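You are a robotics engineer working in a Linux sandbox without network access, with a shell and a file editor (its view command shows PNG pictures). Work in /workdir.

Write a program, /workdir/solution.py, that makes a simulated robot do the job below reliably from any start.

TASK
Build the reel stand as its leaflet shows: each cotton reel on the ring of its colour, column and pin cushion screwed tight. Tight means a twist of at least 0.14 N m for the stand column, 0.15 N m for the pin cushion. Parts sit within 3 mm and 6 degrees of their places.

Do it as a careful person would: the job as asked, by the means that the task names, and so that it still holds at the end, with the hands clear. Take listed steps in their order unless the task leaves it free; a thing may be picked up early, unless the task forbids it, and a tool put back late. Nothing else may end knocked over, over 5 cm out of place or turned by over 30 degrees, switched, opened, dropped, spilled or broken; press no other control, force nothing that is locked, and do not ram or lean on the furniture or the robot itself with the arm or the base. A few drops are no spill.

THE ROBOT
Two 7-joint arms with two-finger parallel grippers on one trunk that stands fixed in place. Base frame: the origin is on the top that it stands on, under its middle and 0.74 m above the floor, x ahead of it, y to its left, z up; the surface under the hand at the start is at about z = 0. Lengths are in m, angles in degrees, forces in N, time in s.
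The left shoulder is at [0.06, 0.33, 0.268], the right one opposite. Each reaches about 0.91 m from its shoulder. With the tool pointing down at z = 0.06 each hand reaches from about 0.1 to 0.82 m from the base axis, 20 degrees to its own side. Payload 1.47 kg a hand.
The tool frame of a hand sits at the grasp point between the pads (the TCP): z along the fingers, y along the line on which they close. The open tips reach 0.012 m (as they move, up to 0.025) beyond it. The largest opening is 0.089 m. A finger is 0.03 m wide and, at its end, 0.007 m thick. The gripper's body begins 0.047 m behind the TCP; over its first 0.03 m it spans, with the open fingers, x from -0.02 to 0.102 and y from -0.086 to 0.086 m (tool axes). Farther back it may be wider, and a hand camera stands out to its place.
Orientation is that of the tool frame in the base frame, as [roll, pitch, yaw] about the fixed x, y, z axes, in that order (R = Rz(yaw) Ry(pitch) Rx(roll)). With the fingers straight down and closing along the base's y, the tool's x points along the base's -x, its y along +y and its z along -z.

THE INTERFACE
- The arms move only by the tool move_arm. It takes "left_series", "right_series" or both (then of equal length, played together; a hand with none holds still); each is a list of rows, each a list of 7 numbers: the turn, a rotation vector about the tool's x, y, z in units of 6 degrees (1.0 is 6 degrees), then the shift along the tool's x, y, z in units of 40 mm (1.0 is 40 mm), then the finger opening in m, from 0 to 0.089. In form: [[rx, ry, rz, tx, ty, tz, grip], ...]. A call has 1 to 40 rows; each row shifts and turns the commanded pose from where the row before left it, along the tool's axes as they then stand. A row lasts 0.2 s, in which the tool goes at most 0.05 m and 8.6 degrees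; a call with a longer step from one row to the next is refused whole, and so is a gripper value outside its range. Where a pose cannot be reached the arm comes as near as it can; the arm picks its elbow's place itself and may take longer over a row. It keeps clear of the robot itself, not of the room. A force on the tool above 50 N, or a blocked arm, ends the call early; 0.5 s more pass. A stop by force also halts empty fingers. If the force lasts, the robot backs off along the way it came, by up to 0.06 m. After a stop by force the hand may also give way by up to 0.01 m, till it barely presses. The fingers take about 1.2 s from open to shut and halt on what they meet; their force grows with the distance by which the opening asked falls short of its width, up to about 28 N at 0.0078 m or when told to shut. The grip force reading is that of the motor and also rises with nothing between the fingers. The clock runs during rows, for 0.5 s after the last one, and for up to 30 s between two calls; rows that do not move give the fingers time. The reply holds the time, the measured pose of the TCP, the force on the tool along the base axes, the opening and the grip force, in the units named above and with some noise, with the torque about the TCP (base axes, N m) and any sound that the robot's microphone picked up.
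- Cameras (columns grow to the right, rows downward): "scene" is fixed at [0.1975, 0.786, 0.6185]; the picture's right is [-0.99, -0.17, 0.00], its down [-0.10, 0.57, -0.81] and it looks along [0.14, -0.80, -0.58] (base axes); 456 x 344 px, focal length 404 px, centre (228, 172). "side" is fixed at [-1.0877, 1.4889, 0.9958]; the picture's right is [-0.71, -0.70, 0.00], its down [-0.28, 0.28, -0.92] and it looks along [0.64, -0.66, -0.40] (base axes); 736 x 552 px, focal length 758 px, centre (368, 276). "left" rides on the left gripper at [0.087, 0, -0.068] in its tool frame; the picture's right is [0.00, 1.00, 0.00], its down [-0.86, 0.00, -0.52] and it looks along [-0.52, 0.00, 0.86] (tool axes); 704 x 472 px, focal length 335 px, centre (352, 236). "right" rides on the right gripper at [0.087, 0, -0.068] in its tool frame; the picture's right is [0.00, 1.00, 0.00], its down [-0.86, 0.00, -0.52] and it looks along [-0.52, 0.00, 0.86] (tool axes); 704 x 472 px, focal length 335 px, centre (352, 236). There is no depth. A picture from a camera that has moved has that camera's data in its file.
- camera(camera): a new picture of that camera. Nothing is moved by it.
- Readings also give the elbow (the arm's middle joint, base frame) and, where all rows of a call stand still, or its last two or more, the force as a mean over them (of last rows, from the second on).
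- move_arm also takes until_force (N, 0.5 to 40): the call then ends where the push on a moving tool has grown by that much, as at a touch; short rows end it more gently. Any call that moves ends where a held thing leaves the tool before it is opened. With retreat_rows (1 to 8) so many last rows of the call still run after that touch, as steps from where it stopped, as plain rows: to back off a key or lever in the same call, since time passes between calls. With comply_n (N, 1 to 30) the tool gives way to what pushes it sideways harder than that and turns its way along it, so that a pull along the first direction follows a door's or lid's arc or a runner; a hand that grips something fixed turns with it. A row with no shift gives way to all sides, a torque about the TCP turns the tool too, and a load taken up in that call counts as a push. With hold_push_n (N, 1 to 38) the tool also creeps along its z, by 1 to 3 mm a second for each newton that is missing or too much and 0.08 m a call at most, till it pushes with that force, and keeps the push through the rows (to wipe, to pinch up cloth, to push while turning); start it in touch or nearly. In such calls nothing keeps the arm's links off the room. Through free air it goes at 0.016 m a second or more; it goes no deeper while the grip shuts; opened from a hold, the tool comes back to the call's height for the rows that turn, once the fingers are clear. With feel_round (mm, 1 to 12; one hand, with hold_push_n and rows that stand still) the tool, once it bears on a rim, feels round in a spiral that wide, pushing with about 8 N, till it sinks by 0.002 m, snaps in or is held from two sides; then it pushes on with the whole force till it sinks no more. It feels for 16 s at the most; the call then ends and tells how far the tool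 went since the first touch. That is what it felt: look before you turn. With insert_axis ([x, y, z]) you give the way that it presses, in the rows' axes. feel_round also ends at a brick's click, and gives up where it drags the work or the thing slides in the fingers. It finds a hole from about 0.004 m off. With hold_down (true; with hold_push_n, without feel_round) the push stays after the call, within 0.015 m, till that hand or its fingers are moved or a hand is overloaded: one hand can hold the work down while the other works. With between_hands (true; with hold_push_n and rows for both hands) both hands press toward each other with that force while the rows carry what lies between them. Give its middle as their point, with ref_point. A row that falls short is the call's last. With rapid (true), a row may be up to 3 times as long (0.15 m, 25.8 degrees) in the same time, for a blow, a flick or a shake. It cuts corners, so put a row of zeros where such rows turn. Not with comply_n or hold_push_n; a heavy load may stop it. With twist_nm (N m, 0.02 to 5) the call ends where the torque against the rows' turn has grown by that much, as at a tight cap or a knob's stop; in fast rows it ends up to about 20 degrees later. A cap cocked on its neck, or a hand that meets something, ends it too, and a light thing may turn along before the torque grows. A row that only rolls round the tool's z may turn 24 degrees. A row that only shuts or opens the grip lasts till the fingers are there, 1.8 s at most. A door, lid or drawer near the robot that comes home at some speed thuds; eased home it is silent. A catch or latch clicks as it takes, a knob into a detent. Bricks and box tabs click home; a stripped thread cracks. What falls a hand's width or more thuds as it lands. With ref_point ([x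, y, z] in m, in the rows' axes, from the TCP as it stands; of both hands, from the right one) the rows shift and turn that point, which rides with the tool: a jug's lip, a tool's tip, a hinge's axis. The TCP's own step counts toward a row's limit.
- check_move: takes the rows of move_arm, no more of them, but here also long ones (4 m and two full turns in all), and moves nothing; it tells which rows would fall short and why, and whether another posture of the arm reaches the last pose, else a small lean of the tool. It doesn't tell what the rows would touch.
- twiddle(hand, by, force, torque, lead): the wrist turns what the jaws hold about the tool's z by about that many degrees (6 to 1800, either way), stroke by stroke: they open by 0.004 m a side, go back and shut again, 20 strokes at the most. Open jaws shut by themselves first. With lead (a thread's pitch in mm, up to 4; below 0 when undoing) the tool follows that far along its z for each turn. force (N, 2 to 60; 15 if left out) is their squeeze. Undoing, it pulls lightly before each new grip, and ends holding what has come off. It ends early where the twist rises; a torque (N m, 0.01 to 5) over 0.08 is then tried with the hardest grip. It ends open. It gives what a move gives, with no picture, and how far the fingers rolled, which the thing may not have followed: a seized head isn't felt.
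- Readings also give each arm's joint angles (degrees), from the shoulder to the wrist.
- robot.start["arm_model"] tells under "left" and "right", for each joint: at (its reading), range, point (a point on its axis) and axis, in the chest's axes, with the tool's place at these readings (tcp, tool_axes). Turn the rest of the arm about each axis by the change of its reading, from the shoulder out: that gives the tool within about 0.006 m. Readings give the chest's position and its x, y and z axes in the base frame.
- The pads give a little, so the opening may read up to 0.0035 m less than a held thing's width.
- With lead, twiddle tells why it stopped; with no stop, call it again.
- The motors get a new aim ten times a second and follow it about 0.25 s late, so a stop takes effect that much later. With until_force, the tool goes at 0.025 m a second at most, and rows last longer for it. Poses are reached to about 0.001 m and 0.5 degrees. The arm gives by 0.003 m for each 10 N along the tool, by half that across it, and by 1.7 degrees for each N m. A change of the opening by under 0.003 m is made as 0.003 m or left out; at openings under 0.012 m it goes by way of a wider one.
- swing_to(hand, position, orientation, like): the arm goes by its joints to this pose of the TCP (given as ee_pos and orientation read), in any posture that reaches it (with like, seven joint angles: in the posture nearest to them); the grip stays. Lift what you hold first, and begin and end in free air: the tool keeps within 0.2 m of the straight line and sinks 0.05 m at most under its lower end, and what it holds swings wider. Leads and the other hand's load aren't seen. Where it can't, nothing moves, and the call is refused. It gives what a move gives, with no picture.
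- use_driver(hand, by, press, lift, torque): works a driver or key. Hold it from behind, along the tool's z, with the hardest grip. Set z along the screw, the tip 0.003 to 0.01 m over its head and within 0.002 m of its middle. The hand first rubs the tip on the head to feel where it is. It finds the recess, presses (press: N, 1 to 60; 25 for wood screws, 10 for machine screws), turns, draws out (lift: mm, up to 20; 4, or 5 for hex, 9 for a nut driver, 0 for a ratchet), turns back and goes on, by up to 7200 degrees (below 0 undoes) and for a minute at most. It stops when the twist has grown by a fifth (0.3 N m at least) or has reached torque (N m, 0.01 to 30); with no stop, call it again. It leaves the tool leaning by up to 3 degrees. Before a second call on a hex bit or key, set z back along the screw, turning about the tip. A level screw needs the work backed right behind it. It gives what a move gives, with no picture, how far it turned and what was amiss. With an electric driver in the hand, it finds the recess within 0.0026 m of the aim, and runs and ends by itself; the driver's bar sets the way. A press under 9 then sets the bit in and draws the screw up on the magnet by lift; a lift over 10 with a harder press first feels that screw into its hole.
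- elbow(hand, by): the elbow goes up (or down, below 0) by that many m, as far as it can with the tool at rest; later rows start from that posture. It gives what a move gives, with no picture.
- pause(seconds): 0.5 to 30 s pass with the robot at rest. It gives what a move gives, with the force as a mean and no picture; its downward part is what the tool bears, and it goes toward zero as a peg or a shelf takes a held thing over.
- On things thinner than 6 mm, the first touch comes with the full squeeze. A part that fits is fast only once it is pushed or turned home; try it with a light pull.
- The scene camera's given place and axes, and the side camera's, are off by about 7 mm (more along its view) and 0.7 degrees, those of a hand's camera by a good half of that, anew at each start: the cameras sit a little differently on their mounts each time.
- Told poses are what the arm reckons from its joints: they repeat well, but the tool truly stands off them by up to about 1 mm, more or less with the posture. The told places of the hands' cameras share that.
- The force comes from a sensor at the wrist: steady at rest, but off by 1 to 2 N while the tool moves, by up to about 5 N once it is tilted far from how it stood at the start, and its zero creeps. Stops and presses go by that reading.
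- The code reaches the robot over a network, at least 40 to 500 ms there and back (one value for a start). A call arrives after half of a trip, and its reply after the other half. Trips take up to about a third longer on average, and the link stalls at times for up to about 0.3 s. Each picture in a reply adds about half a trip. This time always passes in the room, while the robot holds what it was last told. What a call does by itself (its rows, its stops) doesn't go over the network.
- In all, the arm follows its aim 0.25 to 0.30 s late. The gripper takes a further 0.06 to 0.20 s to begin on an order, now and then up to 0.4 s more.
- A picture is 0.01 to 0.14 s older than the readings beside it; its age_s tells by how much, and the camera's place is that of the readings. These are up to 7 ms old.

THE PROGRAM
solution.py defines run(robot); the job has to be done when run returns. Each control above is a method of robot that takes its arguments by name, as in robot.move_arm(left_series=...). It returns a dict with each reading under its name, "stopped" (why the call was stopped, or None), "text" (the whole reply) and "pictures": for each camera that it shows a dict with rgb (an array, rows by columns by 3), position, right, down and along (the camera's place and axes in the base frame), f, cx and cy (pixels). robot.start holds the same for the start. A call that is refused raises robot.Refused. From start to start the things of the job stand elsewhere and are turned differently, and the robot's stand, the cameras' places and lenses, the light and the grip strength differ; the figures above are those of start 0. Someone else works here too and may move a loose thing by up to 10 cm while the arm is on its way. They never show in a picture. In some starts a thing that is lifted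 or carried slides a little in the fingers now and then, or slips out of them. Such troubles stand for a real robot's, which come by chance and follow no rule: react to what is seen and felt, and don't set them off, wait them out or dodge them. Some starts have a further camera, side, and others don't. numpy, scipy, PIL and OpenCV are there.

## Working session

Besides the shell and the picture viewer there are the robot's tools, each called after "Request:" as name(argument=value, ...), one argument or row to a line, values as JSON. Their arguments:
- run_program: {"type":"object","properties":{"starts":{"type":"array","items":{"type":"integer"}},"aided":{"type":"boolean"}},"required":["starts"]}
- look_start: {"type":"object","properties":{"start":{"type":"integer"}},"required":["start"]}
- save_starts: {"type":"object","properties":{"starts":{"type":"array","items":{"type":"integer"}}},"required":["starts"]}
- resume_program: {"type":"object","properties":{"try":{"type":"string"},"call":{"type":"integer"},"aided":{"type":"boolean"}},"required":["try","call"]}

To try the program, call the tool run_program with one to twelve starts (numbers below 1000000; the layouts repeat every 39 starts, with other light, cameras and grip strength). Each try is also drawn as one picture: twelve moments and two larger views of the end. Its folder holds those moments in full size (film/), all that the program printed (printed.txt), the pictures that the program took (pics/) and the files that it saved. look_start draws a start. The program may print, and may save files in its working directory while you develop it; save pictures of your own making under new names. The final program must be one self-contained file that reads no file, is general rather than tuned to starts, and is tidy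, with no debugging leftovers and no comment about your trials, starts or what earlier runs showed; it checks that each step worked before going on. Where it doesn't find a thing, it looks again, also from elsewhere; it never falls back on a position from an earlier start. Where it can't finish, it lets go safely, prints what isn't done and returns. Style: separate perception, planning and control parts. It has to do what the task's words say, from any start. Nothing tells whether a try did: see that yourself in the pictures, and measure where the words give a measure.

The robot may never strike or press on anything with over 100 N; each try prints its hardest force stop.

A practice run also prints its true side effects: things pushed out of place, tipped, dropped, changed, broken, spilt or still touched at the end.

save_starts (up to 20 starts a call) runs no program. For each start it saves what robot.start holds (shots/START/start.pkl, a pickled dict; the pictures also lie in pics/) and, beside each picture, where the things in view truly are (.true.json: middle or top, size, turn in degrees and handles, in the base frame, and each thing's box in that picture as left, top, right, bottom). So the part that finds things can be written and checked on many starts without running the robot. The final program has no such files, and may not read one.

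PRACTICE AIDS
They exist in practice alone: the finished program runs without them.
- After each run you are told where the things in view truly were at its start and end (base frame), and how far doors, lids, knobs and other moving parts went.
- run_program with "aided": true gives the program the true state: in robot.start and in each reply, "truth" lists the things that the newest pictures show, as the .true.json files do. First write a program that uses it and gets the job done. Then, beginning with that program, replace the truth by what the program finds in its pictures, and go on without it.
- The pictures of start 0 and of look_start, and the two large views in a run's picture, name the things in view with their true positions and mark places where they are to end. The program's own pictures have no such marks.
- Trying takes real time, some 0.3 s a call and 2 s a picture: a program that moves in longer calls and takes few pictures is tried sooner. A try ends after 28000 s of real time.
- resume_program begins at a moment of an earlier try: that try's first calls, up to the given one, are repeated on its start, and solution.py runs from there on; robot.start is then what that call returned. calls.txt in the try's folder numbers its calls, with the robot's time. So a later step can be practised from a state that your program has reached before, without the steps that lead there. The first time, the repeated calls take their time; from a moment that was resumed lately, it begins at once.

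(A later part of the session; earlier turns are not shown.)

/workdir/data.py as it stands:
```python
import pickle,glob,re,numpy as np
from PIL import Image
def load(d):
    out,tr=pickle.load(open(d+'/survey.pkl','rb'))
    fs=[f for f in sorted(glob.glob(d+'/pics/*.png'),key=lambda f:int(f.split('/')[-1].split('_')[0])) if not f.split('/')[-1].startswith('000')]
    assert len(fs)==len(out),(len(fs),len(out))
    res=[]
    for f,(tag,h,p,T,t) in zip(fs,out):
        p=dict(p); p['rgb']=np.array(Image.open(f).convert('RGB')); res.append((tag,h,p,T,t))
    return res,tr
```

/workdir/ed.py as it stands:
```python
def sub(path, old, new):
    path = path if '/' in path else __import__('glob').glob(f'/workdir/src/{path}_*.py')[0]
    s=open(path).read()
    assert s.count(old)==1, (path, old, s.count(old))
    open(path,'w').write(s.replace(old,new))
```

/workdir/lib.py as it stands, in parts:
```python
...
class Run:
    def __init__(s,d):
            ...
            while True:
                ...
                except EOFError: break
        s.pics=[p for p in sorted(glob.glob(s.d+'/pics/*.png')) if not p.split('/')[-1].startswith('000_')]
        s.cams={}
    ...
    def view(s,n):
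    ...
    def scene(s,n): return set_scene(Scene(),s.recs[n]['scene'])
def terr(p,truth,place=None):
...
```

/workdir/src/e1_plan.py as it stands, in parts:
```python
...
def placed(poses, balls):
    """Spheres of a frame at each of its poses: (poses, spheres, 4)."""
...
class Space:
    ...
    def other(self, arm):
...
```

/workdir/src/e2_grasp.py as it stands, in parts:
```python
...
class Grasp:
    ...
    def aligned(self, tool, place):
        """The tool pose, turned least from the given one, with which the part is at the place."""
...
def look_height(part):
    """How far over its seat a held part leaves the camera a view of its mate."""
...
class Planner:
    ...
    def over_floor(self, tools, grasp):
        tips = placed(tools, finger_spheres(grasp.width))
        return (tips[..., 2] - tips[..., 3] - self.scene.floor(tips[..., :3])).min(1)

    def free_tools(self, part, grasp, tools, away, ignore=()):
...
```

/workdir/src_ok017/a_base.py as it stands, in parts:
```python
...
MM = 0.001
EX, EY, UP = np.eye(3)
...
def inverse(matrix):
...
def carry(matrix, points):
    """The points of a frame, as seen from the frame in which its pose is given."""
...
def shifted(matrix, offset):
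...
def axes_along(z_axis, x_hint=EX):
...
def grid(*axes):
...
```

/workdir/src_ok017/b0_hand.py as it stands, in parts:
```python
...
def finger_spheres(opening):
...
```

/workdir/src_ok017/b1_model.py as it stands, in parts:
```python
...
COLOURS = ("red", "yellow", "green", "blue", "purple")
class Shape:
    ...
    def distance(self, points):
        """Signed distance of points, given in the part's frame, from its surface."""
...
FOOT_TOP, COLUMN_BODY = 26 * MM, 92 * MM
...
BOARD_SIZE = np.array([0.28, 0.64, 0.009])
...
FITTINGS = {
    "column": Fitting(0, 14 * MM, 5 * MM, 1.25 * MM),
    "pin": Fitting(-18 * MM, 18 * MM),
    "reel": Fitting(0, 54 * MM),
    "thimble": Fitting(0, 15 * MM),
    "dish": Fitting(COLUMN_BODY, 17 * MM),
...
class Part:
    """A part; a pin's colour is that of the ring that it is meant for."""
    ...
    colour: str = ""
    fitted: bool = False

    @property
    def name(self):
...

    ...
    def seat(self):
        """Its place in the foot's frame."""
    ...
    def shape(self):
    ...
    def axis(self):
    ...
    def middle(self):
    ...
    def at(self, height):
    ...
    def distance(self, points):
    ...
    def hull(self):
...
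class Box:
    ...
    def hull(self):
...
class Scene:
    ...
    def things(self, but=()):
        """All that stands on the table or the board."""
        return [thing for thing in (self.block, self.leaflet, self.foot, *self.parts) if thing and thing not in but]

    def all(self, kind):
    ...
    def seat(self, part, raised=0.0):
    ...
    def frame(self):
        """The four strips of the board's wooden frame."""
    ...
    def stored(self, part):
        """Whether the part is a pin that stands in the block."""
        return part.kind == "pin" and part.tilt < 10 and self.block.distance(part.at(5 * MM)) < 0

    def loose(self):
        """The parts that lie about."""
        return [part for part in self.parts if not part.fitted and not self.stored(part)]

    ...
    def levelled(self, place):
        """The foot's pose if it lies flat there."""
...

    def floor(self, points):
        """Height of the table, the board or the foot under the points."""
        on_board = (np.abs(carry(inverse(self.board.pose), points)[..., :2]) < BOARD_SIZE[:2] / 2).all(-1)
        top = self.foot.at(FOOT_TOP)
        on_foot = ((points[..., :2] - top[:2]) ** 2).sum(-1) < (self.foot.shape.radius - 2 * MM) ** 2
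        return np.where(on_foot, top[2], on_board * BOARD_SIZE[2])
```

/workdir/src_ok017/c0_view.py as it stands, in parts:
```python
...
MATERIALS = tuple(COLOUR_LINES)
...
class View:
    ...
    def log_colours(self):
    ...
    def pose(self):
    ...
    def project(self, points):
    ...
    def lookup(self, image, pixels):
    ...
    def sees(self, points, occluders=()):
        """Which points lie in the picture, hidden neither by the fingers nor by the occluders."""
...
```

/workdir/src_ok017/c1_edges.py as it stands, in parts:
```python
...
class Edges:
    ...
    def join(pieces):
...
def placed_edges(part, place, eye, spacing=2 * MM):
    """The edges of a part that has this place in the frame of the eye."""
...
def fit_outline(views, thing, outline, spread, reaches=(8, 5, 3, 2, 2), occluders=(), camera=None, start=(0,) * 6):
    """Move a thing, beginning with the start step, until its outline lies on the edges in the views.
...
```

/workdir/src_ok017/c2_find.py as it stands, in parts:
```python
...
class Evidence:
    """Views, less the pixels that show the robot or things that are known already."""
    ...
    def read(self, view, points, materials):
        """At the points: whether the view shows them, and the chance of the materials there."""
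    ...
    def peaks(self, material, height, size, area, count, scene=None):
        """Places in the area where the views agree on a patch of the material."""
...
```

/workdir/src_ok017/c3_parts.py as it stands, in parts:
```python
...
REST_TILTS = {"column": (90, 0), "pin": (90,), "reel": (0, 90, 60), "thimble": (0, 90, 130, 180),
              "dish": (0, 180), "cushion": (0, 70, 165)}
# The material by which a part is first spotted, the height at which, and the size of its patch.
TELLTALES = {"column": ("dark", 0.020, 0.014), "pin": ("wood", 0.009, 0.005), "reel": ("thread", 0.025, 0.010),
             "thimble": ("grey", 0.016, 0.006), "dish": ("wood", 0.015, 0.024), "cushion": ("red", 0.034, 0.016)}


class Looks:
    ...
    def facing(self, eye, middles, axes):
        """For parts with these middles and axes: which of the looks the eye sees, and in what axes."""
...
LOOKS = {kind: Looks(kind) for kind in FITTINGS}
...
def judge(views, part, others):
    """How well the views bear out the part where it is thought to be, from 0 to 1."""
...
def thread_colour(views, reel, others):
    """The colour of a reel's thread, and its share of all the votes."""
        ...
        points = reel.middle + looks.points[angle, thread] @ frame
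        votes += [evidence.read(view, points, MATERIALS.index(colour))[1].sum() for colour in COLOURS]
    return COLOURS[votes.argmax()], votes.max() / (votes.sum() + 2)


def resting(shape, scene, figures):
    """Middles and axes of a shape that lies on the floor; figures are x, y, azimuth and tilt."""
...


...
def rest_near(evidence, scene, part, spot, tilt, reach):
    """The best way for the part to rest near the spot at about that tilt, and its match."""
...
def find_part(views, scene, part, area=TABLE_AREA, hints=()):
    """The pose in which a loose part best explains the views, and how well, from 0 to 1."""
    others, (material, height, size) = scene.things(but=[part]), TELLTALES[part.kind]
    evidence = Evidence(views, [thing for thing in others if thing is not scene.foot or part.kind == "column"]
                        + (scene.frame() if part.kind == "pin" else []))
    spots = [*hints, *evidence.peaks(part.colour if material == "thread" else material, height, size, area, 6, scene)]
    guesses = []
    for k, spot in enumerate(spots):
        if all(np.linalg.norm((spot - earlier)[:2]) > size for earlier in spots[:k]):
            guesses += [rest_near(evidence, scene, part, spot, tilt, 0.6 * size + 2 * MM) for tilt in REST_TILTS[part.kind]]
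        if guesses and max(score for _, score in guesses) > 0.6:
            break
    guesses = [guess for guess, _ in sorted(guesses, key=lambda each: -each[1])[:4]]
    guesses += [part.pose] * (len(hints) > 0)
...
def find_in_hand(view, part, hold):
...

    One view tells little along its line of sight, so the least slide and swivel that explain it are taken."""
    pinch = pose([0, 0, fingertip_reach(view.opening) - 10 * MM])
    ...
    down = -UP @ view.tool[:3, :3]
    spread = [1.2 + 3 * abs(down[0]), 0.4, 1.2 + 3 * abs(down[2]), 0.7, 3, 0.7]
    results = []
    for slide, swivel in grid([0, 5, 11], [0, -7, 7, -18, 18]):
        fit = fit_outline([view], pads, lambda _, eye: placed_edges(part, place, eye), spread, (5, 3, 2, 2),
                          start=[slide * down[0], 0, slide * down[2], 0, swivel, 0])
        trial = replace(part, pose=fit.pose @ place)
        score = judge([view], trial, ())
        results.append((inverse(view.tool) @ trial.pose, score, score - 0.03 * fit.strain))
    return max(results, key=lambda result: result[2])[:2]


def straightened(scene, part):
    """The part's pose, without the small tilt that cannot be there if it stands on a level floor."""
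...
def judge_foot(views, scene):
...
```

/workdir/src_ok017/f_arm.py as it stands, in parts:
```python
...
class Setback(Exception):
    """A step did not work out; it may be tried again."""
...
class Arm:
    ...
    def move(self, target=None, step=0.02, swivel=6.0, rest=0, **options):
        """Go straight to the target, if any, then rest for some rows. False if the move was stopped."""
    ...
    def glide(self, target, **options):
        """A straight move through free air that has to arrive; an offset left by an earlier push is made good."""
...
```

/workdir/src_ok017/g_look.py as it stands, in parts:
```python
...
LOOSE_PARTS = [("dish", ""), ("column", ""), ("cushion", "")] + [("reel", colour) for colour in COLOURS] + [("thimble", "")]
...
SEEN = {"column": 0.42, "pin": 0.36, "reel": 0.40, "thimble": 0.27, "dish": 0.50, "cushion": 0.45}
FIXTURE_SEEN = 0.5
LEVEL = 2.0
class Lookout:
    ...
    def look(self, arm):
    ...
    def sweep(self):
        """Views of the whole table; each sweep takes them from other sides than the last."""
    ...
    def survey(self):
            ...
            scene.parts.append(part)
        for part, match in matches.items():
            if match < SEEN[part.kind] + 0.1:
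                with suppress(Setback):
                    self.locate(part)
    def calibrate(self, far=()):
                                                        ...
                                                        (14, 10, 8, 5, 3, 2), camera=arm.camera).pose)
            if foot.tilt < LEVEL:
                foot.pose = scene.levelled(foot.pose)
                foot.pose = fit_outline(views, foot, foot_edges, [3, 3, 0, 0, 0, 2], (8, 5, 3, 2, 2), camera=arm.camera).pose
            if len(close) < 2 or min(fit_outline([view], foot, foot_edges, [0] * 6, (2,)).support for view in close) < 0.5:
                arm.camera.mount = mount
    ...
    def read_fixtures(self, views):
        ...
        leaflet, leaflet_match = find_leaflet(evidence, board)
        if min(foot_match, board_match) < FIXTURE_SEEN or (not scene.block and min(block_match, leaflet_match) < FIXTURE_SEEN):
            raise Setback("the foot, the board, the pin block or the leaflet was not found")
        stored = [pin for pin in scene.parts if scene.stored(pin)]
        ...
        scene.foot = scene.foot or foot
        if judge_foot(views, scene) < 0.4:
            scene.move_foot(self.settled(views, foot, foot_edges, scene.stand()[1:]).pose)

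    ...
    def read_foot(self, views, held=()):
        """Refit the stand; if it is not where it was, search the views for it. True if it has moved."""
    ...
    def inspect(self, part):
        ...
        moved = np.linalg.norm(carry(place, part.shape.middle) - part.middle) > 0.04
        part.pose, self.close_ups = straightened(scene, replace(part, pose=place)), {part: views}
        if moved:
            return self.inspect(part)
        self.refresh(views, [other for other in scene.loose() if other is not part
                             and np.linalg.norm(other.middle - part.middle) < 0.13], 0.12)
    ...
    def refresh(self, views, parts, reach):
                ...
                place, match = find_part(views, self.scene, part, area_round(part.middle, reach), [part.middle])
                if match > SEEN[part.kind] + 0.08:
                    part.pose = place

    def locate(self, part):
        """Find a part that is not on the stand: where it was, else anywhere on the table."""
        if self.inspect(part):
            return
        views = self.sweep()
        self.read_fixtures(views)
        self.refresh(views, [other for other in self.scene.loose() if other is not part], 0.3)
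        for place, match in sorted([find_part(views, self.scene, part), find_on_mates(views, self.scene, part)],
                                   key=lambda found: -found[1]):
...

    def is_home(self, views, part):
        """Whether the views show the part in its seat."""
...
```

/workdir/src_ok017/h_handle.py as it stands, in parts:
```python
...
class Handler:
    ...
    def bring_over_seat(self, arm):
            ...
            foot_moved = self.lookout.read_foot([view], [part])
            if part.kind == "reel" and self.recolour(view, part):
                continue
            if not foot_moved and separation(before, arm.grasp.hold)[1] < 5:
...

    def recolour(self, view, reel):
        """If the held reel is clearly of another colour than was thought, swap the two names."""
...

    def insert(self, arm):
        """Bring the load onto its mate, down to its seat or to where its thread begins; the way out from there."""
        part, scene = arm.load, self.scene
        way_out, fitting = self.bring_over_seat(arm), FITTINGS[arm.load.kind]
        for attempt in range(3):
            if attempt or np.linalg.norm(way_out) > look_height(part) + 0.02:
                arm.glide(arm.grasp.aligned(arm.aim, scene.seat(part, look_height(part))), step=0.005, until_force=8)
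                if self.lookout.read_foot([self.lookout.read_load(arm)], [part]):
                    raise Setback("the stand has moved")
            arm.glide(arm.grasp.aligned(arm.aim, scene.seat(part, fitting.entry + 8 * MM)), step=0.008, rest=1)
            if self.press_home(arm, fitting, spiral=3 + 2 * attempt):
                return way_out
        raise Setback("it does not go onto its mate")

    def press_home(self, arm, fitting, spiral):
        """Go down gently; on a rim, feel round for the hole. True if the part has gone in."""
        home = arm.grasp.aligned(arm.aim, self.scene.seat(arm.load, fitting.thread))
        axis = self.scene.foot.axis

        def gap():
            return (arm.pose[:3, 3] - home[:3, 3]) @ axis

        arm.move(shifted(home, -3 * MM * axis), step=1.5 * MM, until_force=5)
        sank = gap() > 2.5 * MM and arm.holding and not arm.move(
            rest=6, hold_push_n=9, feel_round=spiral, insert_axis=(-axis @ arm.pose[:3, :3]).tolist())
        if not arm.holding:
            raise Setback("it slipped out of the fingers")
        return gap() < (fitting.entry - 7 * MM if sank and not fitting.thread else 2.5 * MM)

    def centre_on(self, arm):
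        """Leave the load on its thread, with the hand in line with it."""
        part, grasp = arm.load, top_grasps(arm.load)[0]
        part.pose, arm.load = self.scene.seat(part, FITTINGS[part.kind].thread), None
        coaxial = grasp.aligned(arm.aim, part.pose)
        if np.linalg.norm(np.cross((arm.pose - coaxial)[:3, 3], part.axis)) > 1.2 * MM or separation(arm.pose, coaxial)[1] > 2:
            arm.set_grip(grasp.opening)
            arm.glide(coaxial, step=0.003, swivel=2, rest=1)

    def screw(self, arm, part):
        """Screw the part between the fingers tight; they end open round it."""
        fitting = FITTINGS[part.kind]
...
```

```bash
cd /workdir; python3 - <<'E'
import glob,re,numpy as np,collections
R=collections.defaultdict(list)
for d in sorted(glob.glob('runs/01[678]_start*')):
    if 'start28' in d: continue
    L=open(d+'/log.txt').read().split('\n'); kind=None
    for i,l in enumerate(L):
        if ' inhand ' in l: kind=re.search(r'inhand (.*?) \d+ shift',l)[1]; last=l
        if 'press_home' in l and 'feel_round' not in L[i-1]:
            k='pin' if 'pin' in kind.split()[0] else kind.split()[-1]
            R[k].append(eval(l.split('seat')[1]))
for k,v in R.items():
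    v=np.array(v); print(k,len(v),'lat',np.percentile(np.hypot(v[:,0],v[:,1]),[50,90,100]).round(1),'z',np.percentile(v[:,2],[0,10,50,90,100]).round(1))
E
grep -n "DRAG" -B3 -A22 runs/018_start28/log.txt | cut -c1-220 | head -60; grep -n calib runs/018_start28/log.txt
```

```text
column 18 lat [0.5 1.2 1.6] z [3.9 4.  4.5 5.  5.1]
pin 87 lat [0.5 1.  1.7] z [-2.7 -1.2 -0.2  0.7  1.6]
reel 96 lat [0.8 1.5 1.9] z [-2.4 -1.2 -0.7 -0.4  0. ]
thimble 17 lat [0.5 1.  1.1] z [-0.4 -0.1  0.3  0.8  1. ]
dish 17 lat [0.4 0.8 0.9] z [-0.9 -0.6 -0.4 -0.2  0.1]
cushion 14 lat [0.4 0.6 0.7] z [3.7 4.8 5.3 5.7 5.8]
17-  102 c64 p20 find blue reel 0..11 (481.8,-324.2,33.4) m 0.66 tilt 1
18-  102 c64 p20 find purple reel 0..11 (443.9,-150.3,34.4) m 0.75 tilt 0
19-  102 c64 p20 find thimble 0..11 (395.0,-340.0,23.3) m 0.44 tilt 0
20:  102 c64 p20 DRAG (46.0,6.0,0.0)
21-  129 c70 p21 foot [20] (186.0,-132.5,31.5) yaw -123.1 sup 1.00 n 190 err(-1.0,0.5,2.5) tilt 6/6 
22-  138 c73 p21 shut left (182.3,-132.7,65.3) op 0.0072
23-  148 c77 p21 RECOVER None []
24-  160 c87 p24 find_foot (228.3,-127.7,10.7) -124 m 0.91
25-  160 c87 p24 RECOVER Setback('the foot is not to be seen') ['lay_foot_flat', 'look_at_foot', 'read_foot']
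26:  162 c88 p24 DRAG (22.0,0.0,0.0)
27-  166 c91 p25 find_foot (228.5,-125.4,6.0) -123 m 0.79
28-  166 c91 p25 RECOVER Setback('the foot is not to be seen') ['lay_foot_flat', 'drag_foot', 'read_foot']
29-  178 c101 p28 find_foot (224.7,-129.6,10.3) -125 m 0.91
30-  178 c101 p28 RECOVER Setback('the foot is not to be seen') ['lay_foot_flat', 'look_at_foot', 'read_foot']
31:  180 c102 p28 DRAG (22.0,0.0,0.0)
32-  192 c107 p29 find_foot (225.0,-130.8,10.4) -124 m 0.79
33-  192 c107 p29 RECOVER Setback('the foot is not to be seen') ['lay_foot_flat', 'drag_foot', 'read_foot']
34-  208 c117 p32 find_foot (230.2,-131.3,8.7) -126 m 0.91
35-  208 c117 p32 RECOVER Setback('the foot is not to be seen') ['lay_foot_flat', 'look_at_foot', 'read_foot']
36-  217 c124 p34 find column [32, 33] (215.3,146.2,27.4) m 0.67 err(-0.7,-0.8,2.4) tilt 91/91
37-  217 c124 p34 PLAN column (215.3,146.2,27.4) t91 az-51 -> (0, 'right', 'cost 2.3 lean 45 open 0.043') dt 1
38-  223 c127 p35 confirmed column err(-0.7,-0.8,2.3) tilt 91/91 m 0.65
39-  231 c130 p35 shut right (229.0,128.7,38.5) op 0.0293
40-  239 c135 p36 inhand column 35 shift (-1.2,0.0,-1.0) ang 0.3 m 0.42 err(-3.2,0.0,2.2) tilt 0/1 | before err(-3.3,0.1,0.7) tilt 0/1
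41-  244 c137 p36   reply right ['until_force'] (252.5,111.1,86.5) op 0.0293 F [-0.5  0.7  1.2] stopped in row 9 (right hand): TOUCH
42-  256 c147 p38 find column [36, 37] (265.3,108.5,66.9) m 0.66 err(-0.7,-0.5,2.9) tilt 0/0
43-  256 c147 p38 PLAN column (265.3,108.5,66.9) t0 az129 -> (None, 'right', 'cost 0.4 lean 0 open 0.043') dt 0
44-  260 c150 p39 confirmed column err(-0.8,-0.5,2.8) tilt 0/0 m 0.63
45-  268 c153 p39 shut right (265.0,108.6,101.3) op 0.0293
46-  273 c157 p40 inhand column 39 shift (-0.7,-0.1,0.9) ang 0.9 m 0.40 err(-0.1,-1.2,2.2) tilt 1/1 | before err(-0.4,-0.6,3.1) tilt 1/1
47-  273 c157 p40 find_foot (229.7,-128.2,10.7) -124 m 0.74
48-  273 c157 p40 foot [39] (227.5,-131.5,29.0) yaw -124.6 sup 0.61 n 158 err(-0.5,-1.5,-1.0) tilt 0/0 
49-  278 c159 p40   reply right ['until_force'] (227.6,-130.4,132.4) op 0.0293 F [0.1 1.  0.3] stopped in row 12 (right hand): TOUCH
50-  284 c160 p40   reply right ['hold_push_n', 'feel_round', 'insert_axis'] (228.3,-131.8,131.5) op 0.0293 F [ 2.  -1.4  0.1] the right tool went since the first touch: [0.0004, -0.0015, -0.0004] | stopped in row 6 (rig
51-  284 c160 p40 press_home True z over seat (-0.0,1.6,6.6)
52-  314 c161 p40   reply right ['hand', 'by', 'force', 'torque', 'lead'] (228.1,-131.5,130.0) op 0.0427 F [-0.2  0.8 -0.3] fingers rolled: 540.0 | strokes: 4
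53-  355 c162 p40   reply right ['hand', 'by', 'force', 'torque', 'lead'] (228.0,-131.5,127.7) op 0.0439 F [-0.1  0.5 -0.3] fingers rolled: 540.0 | strokes: 5
6:  102 c64 p20 calib ('(-3.1,1.7,3.3)', '0.54 deg') ('(-0.6,1.3,-1.5)', '0.59 deg') err(-0.9,-0.5,2.5) tilt 6/6
```

```bash
cd /workdir; export OMP_NUM_THREADS=1 OPENBLAS_NUM_THREADS=1; grep -n "reel\|SWEEP\|RECOVER" runs/018_start24/log.txt | cut -c1-170 | head -50; python3 - <<'E'
from lib import *
R=Run('018_start24')
tr={}
for r in R.recs[:12]:
    for t in r['truth']:
        if t['name']=='cotton reel': tr[tuple(t['centre'])]=t['tilt']
print(tr); print({k:c.cast for k,c in R.cams.items()})
E
```

```text
1:    0 c0 p0 SWEEP
14:  112 c65 p20 find red reel 0..11 (189.1,-20.9,30.9) m 0.69 tilt 0
15:  112 c65 p20 find yellow reel 0..11 (479.8,-378.1,22.0) m 0.67 tilt 1
16:  112 c65 p20 find green reel 0..11 (466.5,-274.1,30.9) m 0.64 tilt 1
17:  112 c65 p20 find blue reel 0..11 (-79.8,182.1,26.6) m 0.18 tilt 35
18:  112 c65 p20 find purple reel 0..11 (189.4,-71.2,30.8) m 0.66 tilt 0
20:  142 c72 p22 find blue reel [20, 21] (-152.8,302.3,21.2) m 0.13 err(-341.8,323.3,-9.8) tilt 71/0
21:  142 c72 p22 SWEEP
108:  660 c266 p60 find red reel [58, 59] (189.1,-20.4,30.8) m 0.75 err(0.1,0.6,-0.2) tilt 0/0
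109:  660 c266 p60 PLAN red reel (189.1,-20.4,30.8) t0 az0 -> (None, 'right', 'cost 1.3 lean 0 open 0.044') dt 0
110:  674 c272 p61 confirmed red reel err(0.2,0.6,-0.1) tilt 0/0 m 0.66
112:  692 c279 p62 inhand red reel 61 shift (-0.6,0.1,0.7) ang 0.5 m 0.60 err(0.2,-0.5,-0.4) tilt 1/0 | before err(-0.3,-0.2,0.4) tilt 0/0
114:  697 c282 p63 inhand red reel 62 shift (-0.0,0.0,0.0) ang 0.1 m 0.55 err(0.1,-0.0,-0.9) tilt 0/0 | before err(0.0,-0.1,-0.9) tilt 0/0
119:  718 c290 p64 onmate red reel [63] off (-0.4,0.3,1.2) m 0.66 err(-0.2,0.2,1.2) tilt 1/0
120:  718 c290 p64 is_home red reel True
121:  732 c296 p66 find yellow reel [64, 65] (479.7,-378.1,22.1) m 0.70 err(0.7,-0.1,0.1) tilt 1/0
122:  732 c296 p66 PLAN yellow reel (479.7,-378.1,22.1) t0 az0 -> (None, 'right', 'cost 1.0 lean 0 open 0.044') dt 1
123:  736 c299 p67 confirmed yellow reel err(0.7,-0.1,0.1) tilt 0/0 m 0.62
125:  752 c307 p68 inhand yellow reel 67 shift (-0.5,0.1,1.1) ang 0.6 m 0.48 err(-0.2,0.2,-0.5) tilt 1/0 | before err(0.1,0.7,0.6) tilt 0/0
127:  758 c310 p69 inhand yellow reel 68 shift (0.0,-0.0,-0.0) ang 0.1 m 0.50 err(-0.3,-0.7,-1.0) tilt 0/1 | before err(-0.3,-0.7,-1.1) tilt 0/1
132:  778 c318 p70 onmate yellow reel [69] off (-0.0,0.2,0.1) m 0.55 err(-0.2,-0.1,0.1) tilt 0/0
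133:  778 c318 p70 is_home yellow reel True
134:  787 c324 p72 find green reel [70, 71] (466.2,-274.2,30.2) m 0.64 err(0.2,-0.2,-0.8) tilt 0/0
135:  787 c324 p72 PLAN green reel (466.2,-274.2,30.2) t0 az158 -> (None, 'right', 'cost 1.0 lean 0 open 0.044') dt 1
136:  791 c327 p73 confirmed green reel err(0.2,-0.1,-0.8) tilt 1/0 m 0.56
138:  807 c334 p74 inhand green reel 73 shift (-0.4,0.1,0.3) ang 1.6 m 0.53 err(-0.9,0.2,-0.5) tilt 2/1 | before err(-0.5,0.2,-0.2) tilt 0/1
140:  812 c337 p75 inhand green reel 74 shift (-0.7,-0.0,0.6) ang 0.3 m 0.54 err(-1.3,0.7,-2.0) tilt 0/1 | before err(-0.6,0.5,-1.4) tilt 0/1
145:  833 c345 p76 onmate green reel [75] off (0.3,-0.5,1.8) m 0.59 err(0.8,0.7,1.8) tilt 1/0
146:  833 c345 p76 is_home green reel True
147:  844 c352 p78 find blue reel [76, 77] (-212.5,101.6,21.0) m 0.11 err(-402.5,172.6,-10.0) tilt 73/0
148:  844 c352 p78 SWEEP
149:  844 c352 p78 RECOVER Setback('there is no free way for the arm') ['mount', 'locate', 'sweep', 'park', 'travel']
150:  856 c353 p78 SWEEP
151:  856 c353 p78 RECOVER Setback('there is no free way for the arm') ['mount', 'locate', 'sweep', 'park', 'travel']
152:  883 c360 p80 find blue reel [78, 79] (-142.2,22.1,23.5) m 0.13 err(-332.2,93.1,-7.5) tilt 61/0
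153:  883 c360 p80 SWEEP
154:  883 c360 p80 RECOVER Setback('there is no free way for the arm') ['mount', 'locate', 'sweep', 'park', 'travel']
155:  917 c368 p82 find purple reel [80, 81] (190.0,-70.6,30.5) m 0.66 err(0.0,0.4,-0.5) tilt 1/0
156:  917 c368 p82 PLAN purple reel (190.0,-70.6,30.5) t0 az0 -> (None, 'right', 'cost 1.0 lean 0 open 0.044') dt 0
157:  920 c371 p83 confirmed purple reel err(0.1,0.3,-0.6) tilt 0/0 m 0.58
159:  937 c378 p84 inhand purple reel 83 shift (-0.0,-0.1,-0.3) ang 0.5 m 0.64 err(0.1,0.6,0.1) tilt 1/0 | before err(-0.0,0.5,-0.2) tilt 0/0
161:  942 c381 p85 inhand purple reel 84 shift (-1.4,0.0,1.4) ang 0.1 m 0.70 err(0.9,1.9,-1.7) tilt 0/1 | before err(0.5,0.5,-0.3) tilt 0/1
166:  962 c389 p86 onmate purple reel [85] off (-0.2,-0.3,-0.2) m 0.71 err(-0.3,0.7,-0.2) tilt 1/0
167:  962 c389 p86 is_home purple reel True
168:  975 c395 p88 find blue reel [86, 87] (-100.0,171.7,24.2) m 0.06 err(-368.0,125.7,-32.8) tilt 53/0
169:  975 c395 p88 SWEEP
174: 1038 c434 p100 RECOVER Setback('the foot, the board, the pin block or the leaflet was not found') ['mount', 'locate', 'read_fixtures']
175: 1056 c441 p102 find blue reel [100, 101] (-233.1,102.2,22.3) m 0.14 err(-501.1,56.2,-34.7) tilt 4/0
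176: 1056 c441 p102 SWEEP
181: 1129 c482 p114 find blue reel 102..113 (-79.7,169.7,21.9) m 0.19 tilt 69
{(0.189, -0.021, 0.031): 0, (0.479, -0.378, 0.022): 0, (0.466, -0.274, 0.031): 0, (0.338, -0.374, 0.022): 0, (0.19, -0.071, 0.031): 0}
{'right': array([-0.028, -0.024,  0.   ], dtype=float32), 'left': array([ 0.02 , -0.072,  0.   ], dtype=float32)}
```

```bash
cd /workdir; export OMP_NUM_THREADS=1 OPENBLAS_NUM_THREADS=1; python3 t_crop.py 018_start24 "range(12)" "[0.338,-0.374,0.022]" 40 200 6 True
```

```text
(no output)
```

View /workdir/v.png

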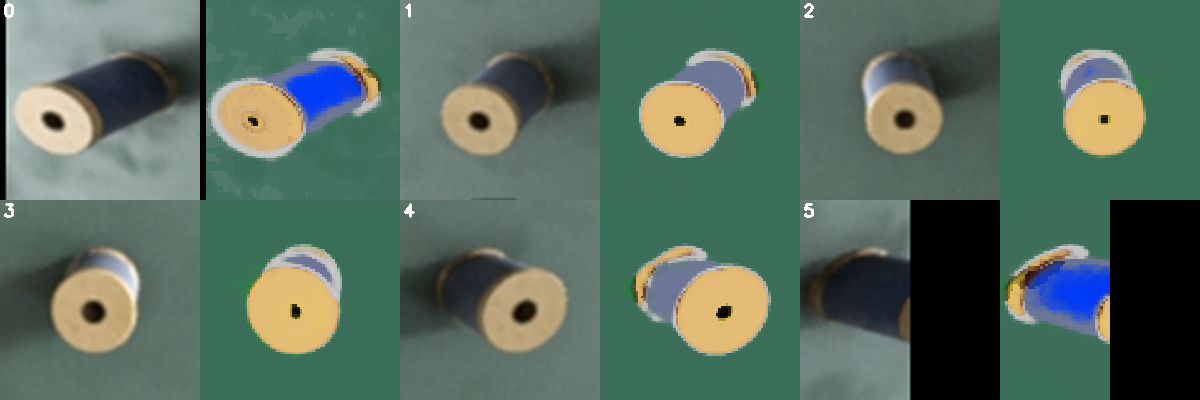

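```bash
cd /workdir; export OMP_NUM_THREADS=1 OPENBLAS_NUM_THREADS=1; cp -r src src_ok018; python3 - <<'E'
from ed import sub
sub('c3','''# The material by which a part is first spotted, the height at which, and the size of its patch.
TELLTALES = {"column": ("dark", 0.020, 0.014), "pin": ("wood", 0.009, 0.005), "reel": ("thread", 0.025, 0.010),
             "thimble": ("grey", 0.016, 0.006), "dish": ("wood", 0.015, 0.024), "cushion": ("red", 0.034, 0.016)}
''','''# The materials by which a part is first spotted, each with the height and the size of its patch.
TELLTALES = {"column": [("dark", 0.020, 0.014)], "pin": [("wood", 0.009, 0.005), ("wood", 0.039, 0.005)],
             "reel": [("thread", 0.025, 0.010), ("wood", 0.048, 0.011), ("wood", 0.020, 0.011)],
             "thimble": [("grey", 0.016, 0.006)], "dish": [("wood", 0.015, 0.024)], "cushion": [("red", 0.034, 0.016)]}
# What a thread may be taken for where it is pale with sheen.
LOOKALIKES = {"blue": ["felt"], "green": ["table"]}
''')
sub('c3','''        votes += [evidence.read(view, points, MATERIALS.index(colour))[1].sum() for colour in COLOURS]
''','''        votes += [sum(evidence.read(view, points, MATERIALS.index(name))[1].sum()
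                      for name in [colour] + LOOKALIKES.get(colour, [])) for colour in COLOURS]
''')
sub('c3','''    others, (material, height, size) = scene.things(but=[part]), TELLTALES[part.kind]
    evidence = Evidence(views, [thing for thing in others if thing is not scene.foot or part.kind == "column"]
                        + (scene.frame() if part.kind == "pin" else []))
    spots = [*hints, *evidence.peaks(part.colour if material == "thread" else material, height, size, area, 6, scene)]
    guesses = []
    for k, spot in enumerate(spots):
        if all(np.linalg.norm((spot - earlier)[:2]) > size for earlier in spots[:k]):
            guesses += [rest_near(evidence, scene, part, spot, tilt, 0.6 * size + 2 * MM) for tilt in REST_TILTS[part.kind]]
        if guesses and max(score for _, score in guesses) > 0.6:
            break
''','''    others, size = scene.things(but=[part]), TELLTALES[part.kind][0][2]
    evidence = Evidence(views, [thing for thing in others if thing is not scene.foot or part.kind == "column"]
                        + (scene.frame() if part.kind == "pin" else []))

    def spots():
        yield from hints
        for material, height, width in TELLTALES[part.kind]:
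            yield from evidence.peaks(part.colour if material == "thread" else material, height, width, area, 5, scene)

    guesses, tried = [], []
    for spot in spots():
        if all(np.linalg.norm((spot - earlier)[:2]) > size for earlier in tried):
            guesses += [rest_near(evidence, scene, part, spot, tilt, 0.6 * size + 2 * MM) for tilt in REST_TILTS[part.kind]]
            tried.append(spot)
        if max(score for _, score in guesses) > 0.55:
            break
''')
sub('c3','''    One view tells little along its line of sight, so the least slide and swivel that explain it are taken."""''',
'''    One view tells little along its line of sight, so a slide or swivel is believed only if it explains it clearly better."""''')
sub('c3','''    spread = [1.2 + 3 * abs(down[0]), 0.4, 1.2 + 3 * abs(down[2]), 0.7, 3, 0.7]
    results = []
    for slide, swivel in grid([0, 5, 11], [0, -7, 7, -18, 18]):
        fit = fit_outline([view], pads, lambda _, eye: placed_edges(part, place, eye), spread, (5, 3, 2, 2),
                          start=[slide * down[0], 0, slide * down[2], 0, swivel, 0])
        trial = replace(part, pose=fit.pose @ place)
        score = judge([view], trial, ())
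        results.append((inverse(view.tool) @ trial.pose, score, score - 0.03 * fit.strain))
    return max(results, key=lambda result: result[2])[:2]
''','''    firm, loose = [0.6, 0.4, 0.2, 0.5, 0.7, 0.5], [1.2 + 3 * abs(down[0]), 0.4, 1.2 + 3 * abs(down[2]), 0.7, 3, 0.7]
    results = []
    for spread, slide, swivel in [(firm, 0, 0)] + [(loose, *start) for start in grid([0, 5, 11], [0, -7, 7, -18, 18])]:
        fit = fit_outline([view], pads, lambda _, eye: placed_edges(part, place, eye), spread, (5, 3, 2, 2),
                          start=[slide * down[0], 0, slide * down[2], 0, swivel, 0])
        trial = replace(part, pose=fit.pose @ place)
        match = judge([view], trial, ())
        merit = 0.6 * match + 0.4 * fit.support + (0.05 if spread is firm else -0.03 * fit.strain)
        results.append((inverse(view.tool) @ trial.pose, match, merit))
    return max(results, key=lambda result: result[2])[:2]


def find_on_rim(view, part, hold, height):
    """The same for a held part whose underside bears on something of a known height, which settles the line of sight."""
    place = view.tool @ hold
    low, pivot, results = place[:3, 3], carry(place, max(part.shape.height, 0.05) * UP), []
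    for way in (low - view.eye, place[:3, 2]):
        guess = low + way * (height - low[2]) / way[2]
        trial = replace(part, pose=pose(guess, axes_along(pivot - guess, view.tool[:3, 0])))
        fit = fit_outline([view], trial, turned_edges, [1.5, 1, 0.05, 0.7, 1.5, 0], (6, 4, 3, 2, 2))
        match = judge([view], replace(part, pose=fit.pose), ())
        results.append((inverse(view.tool) @ fit.pose, match, 0.6 * match + 0.4 * fit.support))
    return max(results, key=lambda result: result[2])[:2]
''')
E
cat > t_reels.py <<'E'
"""survey again on logged views; thread votes"""
from lib import *
import os
for d in sorted(glob.glob('runs/01[678]_start*'))[int(sys.argv[1])::2]:
    d=os.path.basename(d); R=Run(d); n0=next(i for i,r in enumerate(R.recs) if len(r['scene']['parts'])>7)
    if 'start28' in d: continue
    sc=R.scene(n0); sc.parts[:]=[p for p in sc.parts if p.kind in('pin','peg')]; V=[R.view(n) for n in range(12)]
    tr=[t for r in R.recs[:12] for t in r['truth']]; out=[]; t0=time.time()
    for kind,col in LOOSE_PARTS:
        p=Part(kind,pose(),col); p.pose,m=find_part(V,sc,p); sc.parts.append(p); e=np.linalg.norm(terr(p,tr))
        if e>4 or m<SEEN[kind]+0.1: out.append('%s e%.0f m%.2f'%(p.name,e,m))
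    sh=[(p.colour,)+thread_colour(V,p,sc.things([p])) for p in sc.all('reel')]
    ih=[]
    for n,r in enumerate(R.recs):
        if r['load'] is not None and r['load']>=0 and r['scene']['parts'][r['load']][0]=='reel':
            v=R.view(n); p=R.scene(n).parts[r['load']]; p.pose=v.tool@r['hold']; ih.append((p.colour,)+thread_colour([v],p,()))
    f=lambda L:' '.join('%s>%s %.2f'%x for x in L if x[0]!=x[1] or x[2]<0.8)
    print(d,'%.0fs'%(time.time()-t0),out,'| survey',f(sh),'| hand',f(ih),flush=True)
E
(python3 t_reels.py 0 > a.txt & python3 t_reels.py 1 > b.txt; wait); cat a.txt b.txt
```

```text
016_start15 20s [] | survey  | hand 
016_start3 20s [] | survey  | hand purple>blue 0.69
016_start6 26s [] | survey  | hand red>red 0.58 purple>purple 0.71 purple>purple 0.78
017_start10 20s [] | survey purple>purple 0.78 | hand green>green 0.75
017_start14 19s [] | survey  | hand blue>blue 0.80
017_start2 23s [] | survey purple>purple 0.77 | hand 
017_start5 20s [] | survey  | hand 
018_start17 19s [] | survey purple>purple 0.78 | hand red>red 0.09 green>yellow 0.05
018_start24 24s [] | survey blue>purple 0.71 purple>blue 0.89 | hand 
018_start30 20s [] | survey purple>purple 0.79 | hand 
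018_start36 18s [] | survey  | hand 
016_start16 19s [] | survey  | hand yellow>yellow 0.75 purple>purple 0.62 purple>purple 0.78 purple>purple 0.80
016_start4 17s [] | survey purple>purple 0.63 | hand 
016_start7 20s ['thimble e308 m0.05'] | survey  | hand 
017_start12 22s [] | survey  | hand 
017_start18 19s [] | survey  | hand 
017_start23 18s [] | survey  | hand 
017_start8 15s [] | survey purple>purple 0.79 | hand red>red 0.57 purple>purple 0.80
018_start19 18s [] | survey  | hand red>green 0.92 red>blue 0.84 red>blue 0.88 red>green 0.52 red>green 0.42 yellow>green 0.31 yellow>blue 0.73 yellow>green 0.66 green>blue 0.60 green>purple 0.50 purple>green 0.65 purple>blue 0.54 purple>blue 0.58 red>blue 0.90 red>blue 0.76 red>blue 0.90 red>blue 0.76 red>blue 0.44 blue>yellow 0.88 red>blue 0.94 red>blue 0.87 red>green 0.72 red>blue 0.86 red>green 0.75 red>blue 0.87 red>blue 0.89 red>blue 0.90 red>blue 0.51 red>blue 0.88 red>blue 0.78 red>blue 0.84 red>blue 0.84 red>blue 0.84 red>blue 0.67
018_start31 22s [] | survey blue>purple 0.81 purple>blue 0.91 | hand 
018_start37 18s [] | survey purple>purple 0.68 | hand 
```

```bash
cd /workdir; export OMP_NUM_THREADS=1 OPENBLAS_NUM_THREADS=1; for d in 018_start19 018_start37 016_start3; do python3 -c "
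from lib import *
R=Run('$d'); print(len(R.recs),len(R.pics),R.pics[-1][-20:])"; done
cat > t_hue.py <<'E'
from lib import *
import os
out=[]
for d in sorted(glob.glob('runs/01[678]_start*'))[int(sys.argv[1])::2]:
    d=os.path.basename(d); R=Run(d)
    if len(R.recs)!=len(R.pics) or 'start28' in d or 'start24' in d: continue
    for n,r in enumerate(R.recs):
        if len(r['scene']['parts'])<8 and n>11: continue
        sc=R.scene(n if n>11 else next(i for i,r in enumerate(R.recs) if len(r['scene']['parts'])>14)); v=R.view(n); lc=v.log_colours()-v.camera.cast
        for p in sc.all('reel'):
            held=r['load'] is not None and r['load']>=0 and sc.parts[r['load']] is p
            if held: p.pose=v.tool@r['hold']
            if not v.sees(p.middle[None]).any() and not held: continue
            if not np.linalg.norm(terr(p,r['truth']))<3: continue
            looks=LOOKS['reel']; (a,),(fr,)=looks.facing(v.eye,p.middle[None],p.axis[None])
            th=(np.array(p.shape.materials)[looks.segments[a]]=='thread')&(looks.weights>0); pts=p.middle+looks.points[a,th]@fr
            pts=pts[v.sees(pts,sc.things([p]))] if len(pts) else pts
            if len(pts)>5: out.append((d,n,p.colour,held,np.linalg.norm(v.eye-p.middle),v.lookup(lc,v.project(pts))))
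pickle.dump(out,open(f'hue{sys.argv[1]}.pkl','wb'))
E
(python3 t_hue.py 0 & python3 t_hue.py 1; wait); python3 - <<'E'
from lib import *
D=sum((pickle.load(open(f'hue{i}.pkl','rb')) for i in (0,1)),[])
im=np.full((700,1400,3),255,np.uint8); PAL=dict(red=(255,0,0),yellow=(220,180,0),green=(0,170,0),blue=(0,60,255),purple=(200,0,220))
for k in (0,1):
    cv2.line(im,(k*700,250),(k*700+700,250),(0,0,0)); cv2.line(im,(k*700+250,0),(k*700+250,700),(0,0,0))
for d,n,c,held,dist,X in D:
    m=np.median(X,0); cv2.circle(im,(int(250+m[0]*450)+700*held,int(250-m[1]*450)),2,PAL[c],-1)
Image.fromarray(im).save('v.png'); print(len(D))
E
```

```text
231 231 9/pics/998_right.png
196 196 7/pics/996_right.png
126 126 3/pics/654_right.png
5127
```

View /workdir/v.png

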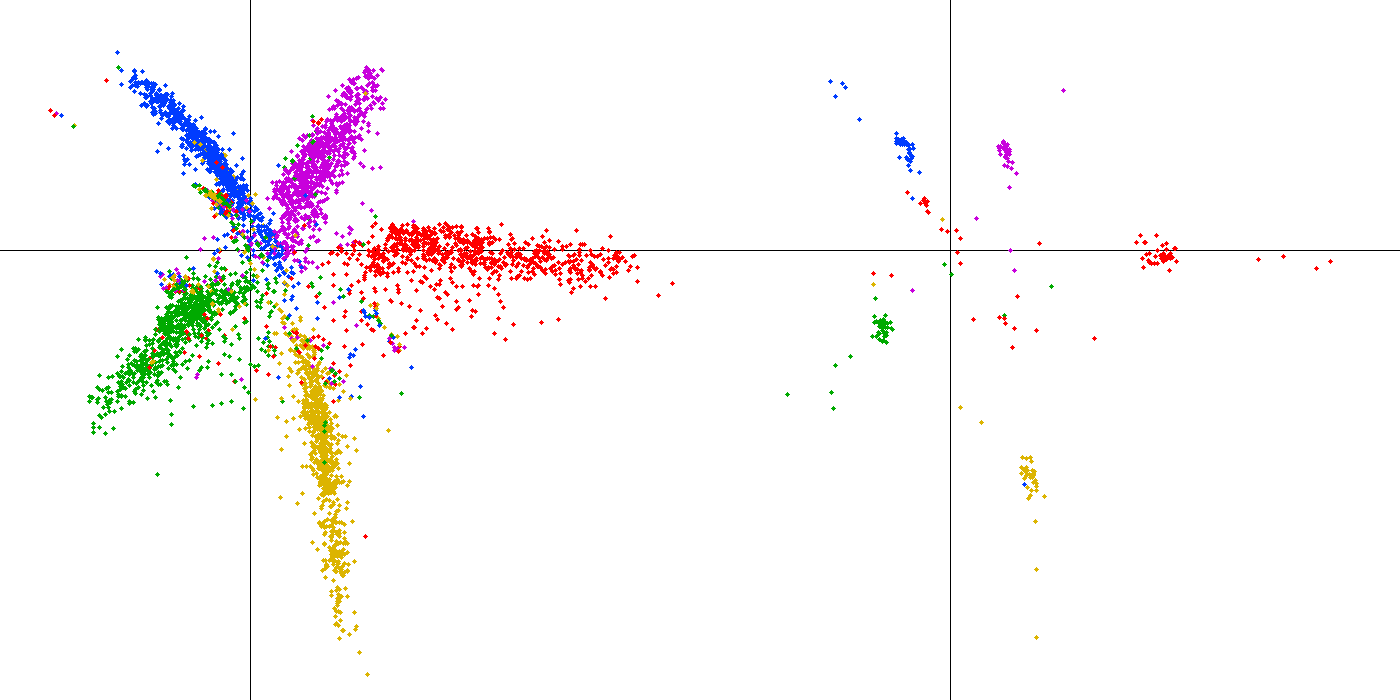

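```bash
cd /workdir; export OMP_NUM_THREADS=1 OPENBLAS_NUM_THREADS=1; python3 - <<'E'
from ed import sub
sub('/workdir/lib.py',"sorted(glob.glob(s.d+'/pics/*.png'))","sorted(glob.glob(s.d+'/pics/*.png'),key=lambda p:int(p.split('/')[-1].split('_')[0]))")
sub('c3','''# What a thread may be taken for where it is pale with sheen.
LOOKALIKES = {"blue": ["felt"], "green": ["table"]}
''','')
sub('c3','''        votes += [sum(evidence.read(view, points, MATERIALS.index(name))[1].sum()
                      for name in [colour] + LOOKALIKES.get(colour, [])) for colour in COLOURS]
''','''        votes += [evidence.read(view, points, MATERIALS.index(colour))[1].sum() for colour in COLOURS]
''')
sub('c3','''def resting(shape, scene, figures):''','''def recolour(views, scene, reel):
    """If the reel is clearly of another colour than was thought, swap the two names. True if so."""
    colour, share = thread_colour(views, reel, scene.things(but=[reel]))
    twin = next(other for other in scene.all("reel") if other.colour == colour)
    if twin is reel or twin.fitted or share < 0.6:
        return False
    reel.colour, twin.colour = twin.colour, reel.colour
    return True


def resting(shape, scene, figures):''')
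# lost parts
sub('b1','''    fitted: bool = False
''','''    fitted: bool = False
    lost: bool = False
''')
sub('b1','''        return [thing for thing in (self.block, self.leaflet, self.foot, *self.parts) if thing and thing not in but]
''','''        known = [self.block, self.leaflet, self.foot] + [part for part in self.parts if not part.lost]
        return [thing for thing in known if thing and thing not in but]
''')
sub('b1','''        return part.kind == "pin" and part.tilt < 10 and self.block.distance(part.at(5 * MM)) < 0
''','''        return part.kind == "pin" and not part.lost and part.tilt < 12 and self.block.distance(part.at(5 * MM)) < 0
''')
sub('b1','''if not part.fitted and not self.stored(part)]''','''if not (part.fitted or part.lost or self.stored(part))]''')
sub('b1','''    def floor(self, points):
        """Height of the table, the board or the foot under the points."""
        on_board = (np.abs(carry(inverse(self.board.pose), points)[..., :2]) < BOARD_SIZE[:2] / 2).all(-1)
        top = self.foot.at(FOOT_TOP)
        on_foot = ((points[..., :2] - top[:2]) ** 2).sum(-1) < (self.foot.shape.radius - 2 * MM) ** 2
''','''    def floor(self, points, margin=0.0):
        """Height of the table, the board or the foot under the points; the board counts as wider by the margin."""
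        on_board = (np.abs(carry(inverse(self.board.pose), points)[..., :2]) < BOARD_SIZE[:2] / 2 + margin).all(-1)
        top = self.foot.at(FOOT_TOP)
        on_foot = ((points[..., :2] - top[:2]) ** 2).sum(-1) < (self.foot.shape.radius - 2 * MM) ** 2
''')
sub('e2','''        tips = placed(tools, finger_spheres(grasp.width))
        return (tips[..., 2] - tips[..., 3] - self.scene.floor(tips[..., :3])).min(1)
''','''        tips = placed(tools, np.vstack([finger_spheres(grasp.width), finger_spheres(grasp.opening)]))
        return (tips[..., 2] - tips[..., 3] - self.scene.floor(tips[..., :3], tips[..., 3:] + 1.5 * MM)).min(1)
''')
# lookout
sub('g','''        for part, match in matches.items():
            if match < SEEN[part.kind] + 0.1:
''','''            part.lost = matches[part] < SEEN[kind] - 0.12
        for reel in scene.all("reel"):
            recolour(views, scene, reel)
        for part, match in matches.items():
            if match < SEEN[part.kind] + 0.1:
''')
sub('g','''            if foot.tilt < LEVEL:
                foot.pose = scene.levelled(foot.pose)
                foot.pose = fit_outline(views, foot, foot_edges, [3, 3, 0, 0, 0, 2], (8, 5, 3, 2, 2), camera=arm.camera).pose
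''','''            rocking = 0.0 if foot.tilt < LEVEL else 0.2
            foot.pose = shifted(foot.pose, -foot.hull()[:, 2].min() * UP) if rocking else scene.levelled(foot.pose)
            foot.pose = fit_outline(views, foot, foot_edges, [3, 3, 0, rocking, rocking, 2], (8, 5, 3, 2, 2),
                                    camera=arm.camera).pose
''')
sub('g','''        if min(foot_match, board_match) < FIXTURE_SEEN or (not scene.block and min(block_match, leaflet_match) < FIXTURE_SEEN):
''','''        if not scene.foot and min(foot_match, board_match, block_match, leaflet_match) < FIXTURE_SEEN:
''')
sub('g','''        if judge_foot(views, scene) < 0.4:
''','''        if judge_foot(views, scene) < 0.4 and foot_match > FIXTURE_SEEN - 0.1:
''')
sub('g','''        part.pose, self.close_ups = straightened(scene, replace(part, pose=place)), {part: views}
        if moved:
            return self.inspect(part)
''','''        part.pose, part.lost, self.close_ups = straightened(scene, replace(part, pose=place)), False, {part: views}
        if moved:
            return self.inspect(part)
        if part.kind == "reel":
            recolour(views, scene, part)
''')
sub('g','''                if match > SEEN[part.kind] + 0.08:
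                    part.pose = place
''','''                if match > SEEN[part.kind] + 0.08:
                    part.pose, part.lost = place, False
''')
sub('g','''        if self.inspect(part):
            return
        views = self.sweep()
''','''        if not part.lost and self.inspect(part):
            return
        part.lost, views = True, self.sweep()
''')
sub('g','''        self.refresh(views, [other for other in self.scene.loose() if other is not part], 0.3)
''','''        self.refresh(views, self.scene.loose(), 0.3)
''')
sub('g','''    def is_home(self, views, part):''','''    def read_bearing(self, arm):
        """The same while the part bears on the rim of its mate; by how much that moves its aim."""
        part, view = arm.load, self.look(arm)
        before = carry(inverse(self.scene.seat(part)), (arm.pose @ arm.grasp.hold)[:3, 3])
        with suppress(Setback):
            self.read_foot([view], [replace(part, pose=arm.pose @ arm.grasp.hold)])
        hold, match = find_on_rim(view, part, arm.grasp.hold, self.scene.seat(part, FITTINGS[part.kind].entry)[2, 3])
        if match > SEEN[part.kind] - 0.15:
            arm.grasp = replace(arm.grasp, hold=hold)
        part.pose = arm.pose @ arm.grasp.hold
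        return float(np.linalg.norm((carry(inverse(self.scene.seat(part)), part.at(0)) - before)[:2]))

    def is_home(self, views, part):''')
sub('h','''            if part.kind == "reel" and self.recolour(view, part):
''','''            if part.kind == "reel" and recolour([view], self.scene, part):
''')
s=open('src/h_handle.py').read()
a=s.index('    def recolour(self'); b=s.index('    def centre_on(')
s=s[:a]+'''    def insert(self, arm):
        """Bring the load onto its mate, down to its seat or to where its thread begins; the way out from there."""
        part, scene = arm.load, self.scene
        way_out, fitting = self.bring_over_seat(arm), FITTINGS[part.kind]
        if np.linalg.norm(way_out) > look_height(part) + 0.02:
            arm.glide(arm.grasp.aligned(arm.aim, scene.seat(part, look_height(part))), step=0.005, until_force=8)
            if self.lookout.read_foot([self.lookout.read_load(arm)], [part]):
                raise Setback("the stand has moved")
        for attempt in range(5):
            arm.glide(arm.grasp.aligned(arm.aim, scene.seat(part, fitting.entry + 7 * MM)), step=0.008, rest=1)
            if self.press_home(arm):
                return way_out
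            self.lookout.read_bearing(arm)
            if attempt and np.hypot(*self.shortfall(arm)[:2]) < 2 * MM:
                if self.feel_for_hole(arm, 2 + attempt):
                    return way_out
                self.lookout.read_bearing(arm)
            arm.glide(shifted(arm.aim, 8 * MM * scene.foot.axis), step=0.004)
        raise Setback("it does not go onto its mate")

    def shortfall(self, arm):
        """Where the load is, seen from the end of its way in."""
        if not arm.holding:
            raise Setback("it slipped out of the fingers")
        end = self.scene.seat(arm.load, FITTINGS[arm.load.kind].thread)
        return carry(inverse(end), (arm.pose @ arm.grasp.hold)[:3, 3])

    def press_home(self, arm):
        """Go down gently, and on more firmly once the load is past the rim. True if it has gone in."""
        fitting = FITTINGS[arm.load.kind]
        beyond = arm.grasp.aligned(arm.aim, self.scene.seat(arm.load, fitting.thread - 3 * MM))
        for force in (5, 9, 9):
            arm.move(beyond, step=1.5 * MM, until_force=force)
            if not HOME < self.shortfall(arm)[2] < fitting.entry - fitting.thread - 2 * MM:
                break
        return self.shortfall(arm)[2] < (HOME if fitting.thread else max(HOME, fitting.entry - 10 * MM))

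    def feel_for_hole(self, arm, width):
        """From the rim, feel round in a spiral. True if the load has gone in."""
        fitting, axis = FITTINGS[arm.load.kind], self.scene.foot.axis
        arm.move(rest=6, hold_push_n=9, feel_round=width, insert_axis=(-axis @ arm.pose[:3, :3]).tolist())
        return self.shortfall(arm)[2] < (HOME if fitting.thread else max(HOME, fitting.entry - 10 * MM))

'''+s[b:]
open('src/h_handle.py','w').write(s)
E
grep -n "feel_round" runs/01[678]*/log.txt | sed 's/.*touch: [^|]*//' | cut -c1-150 | sort | uniq -c | sort -rn | head
```

```text
     32 
     11 | stopped in row 6 (right hand): it sank and bears again, or is held from two sides
      5 | stopped in row 6 (left hand): it sank and bears again, or is held from two sides
```

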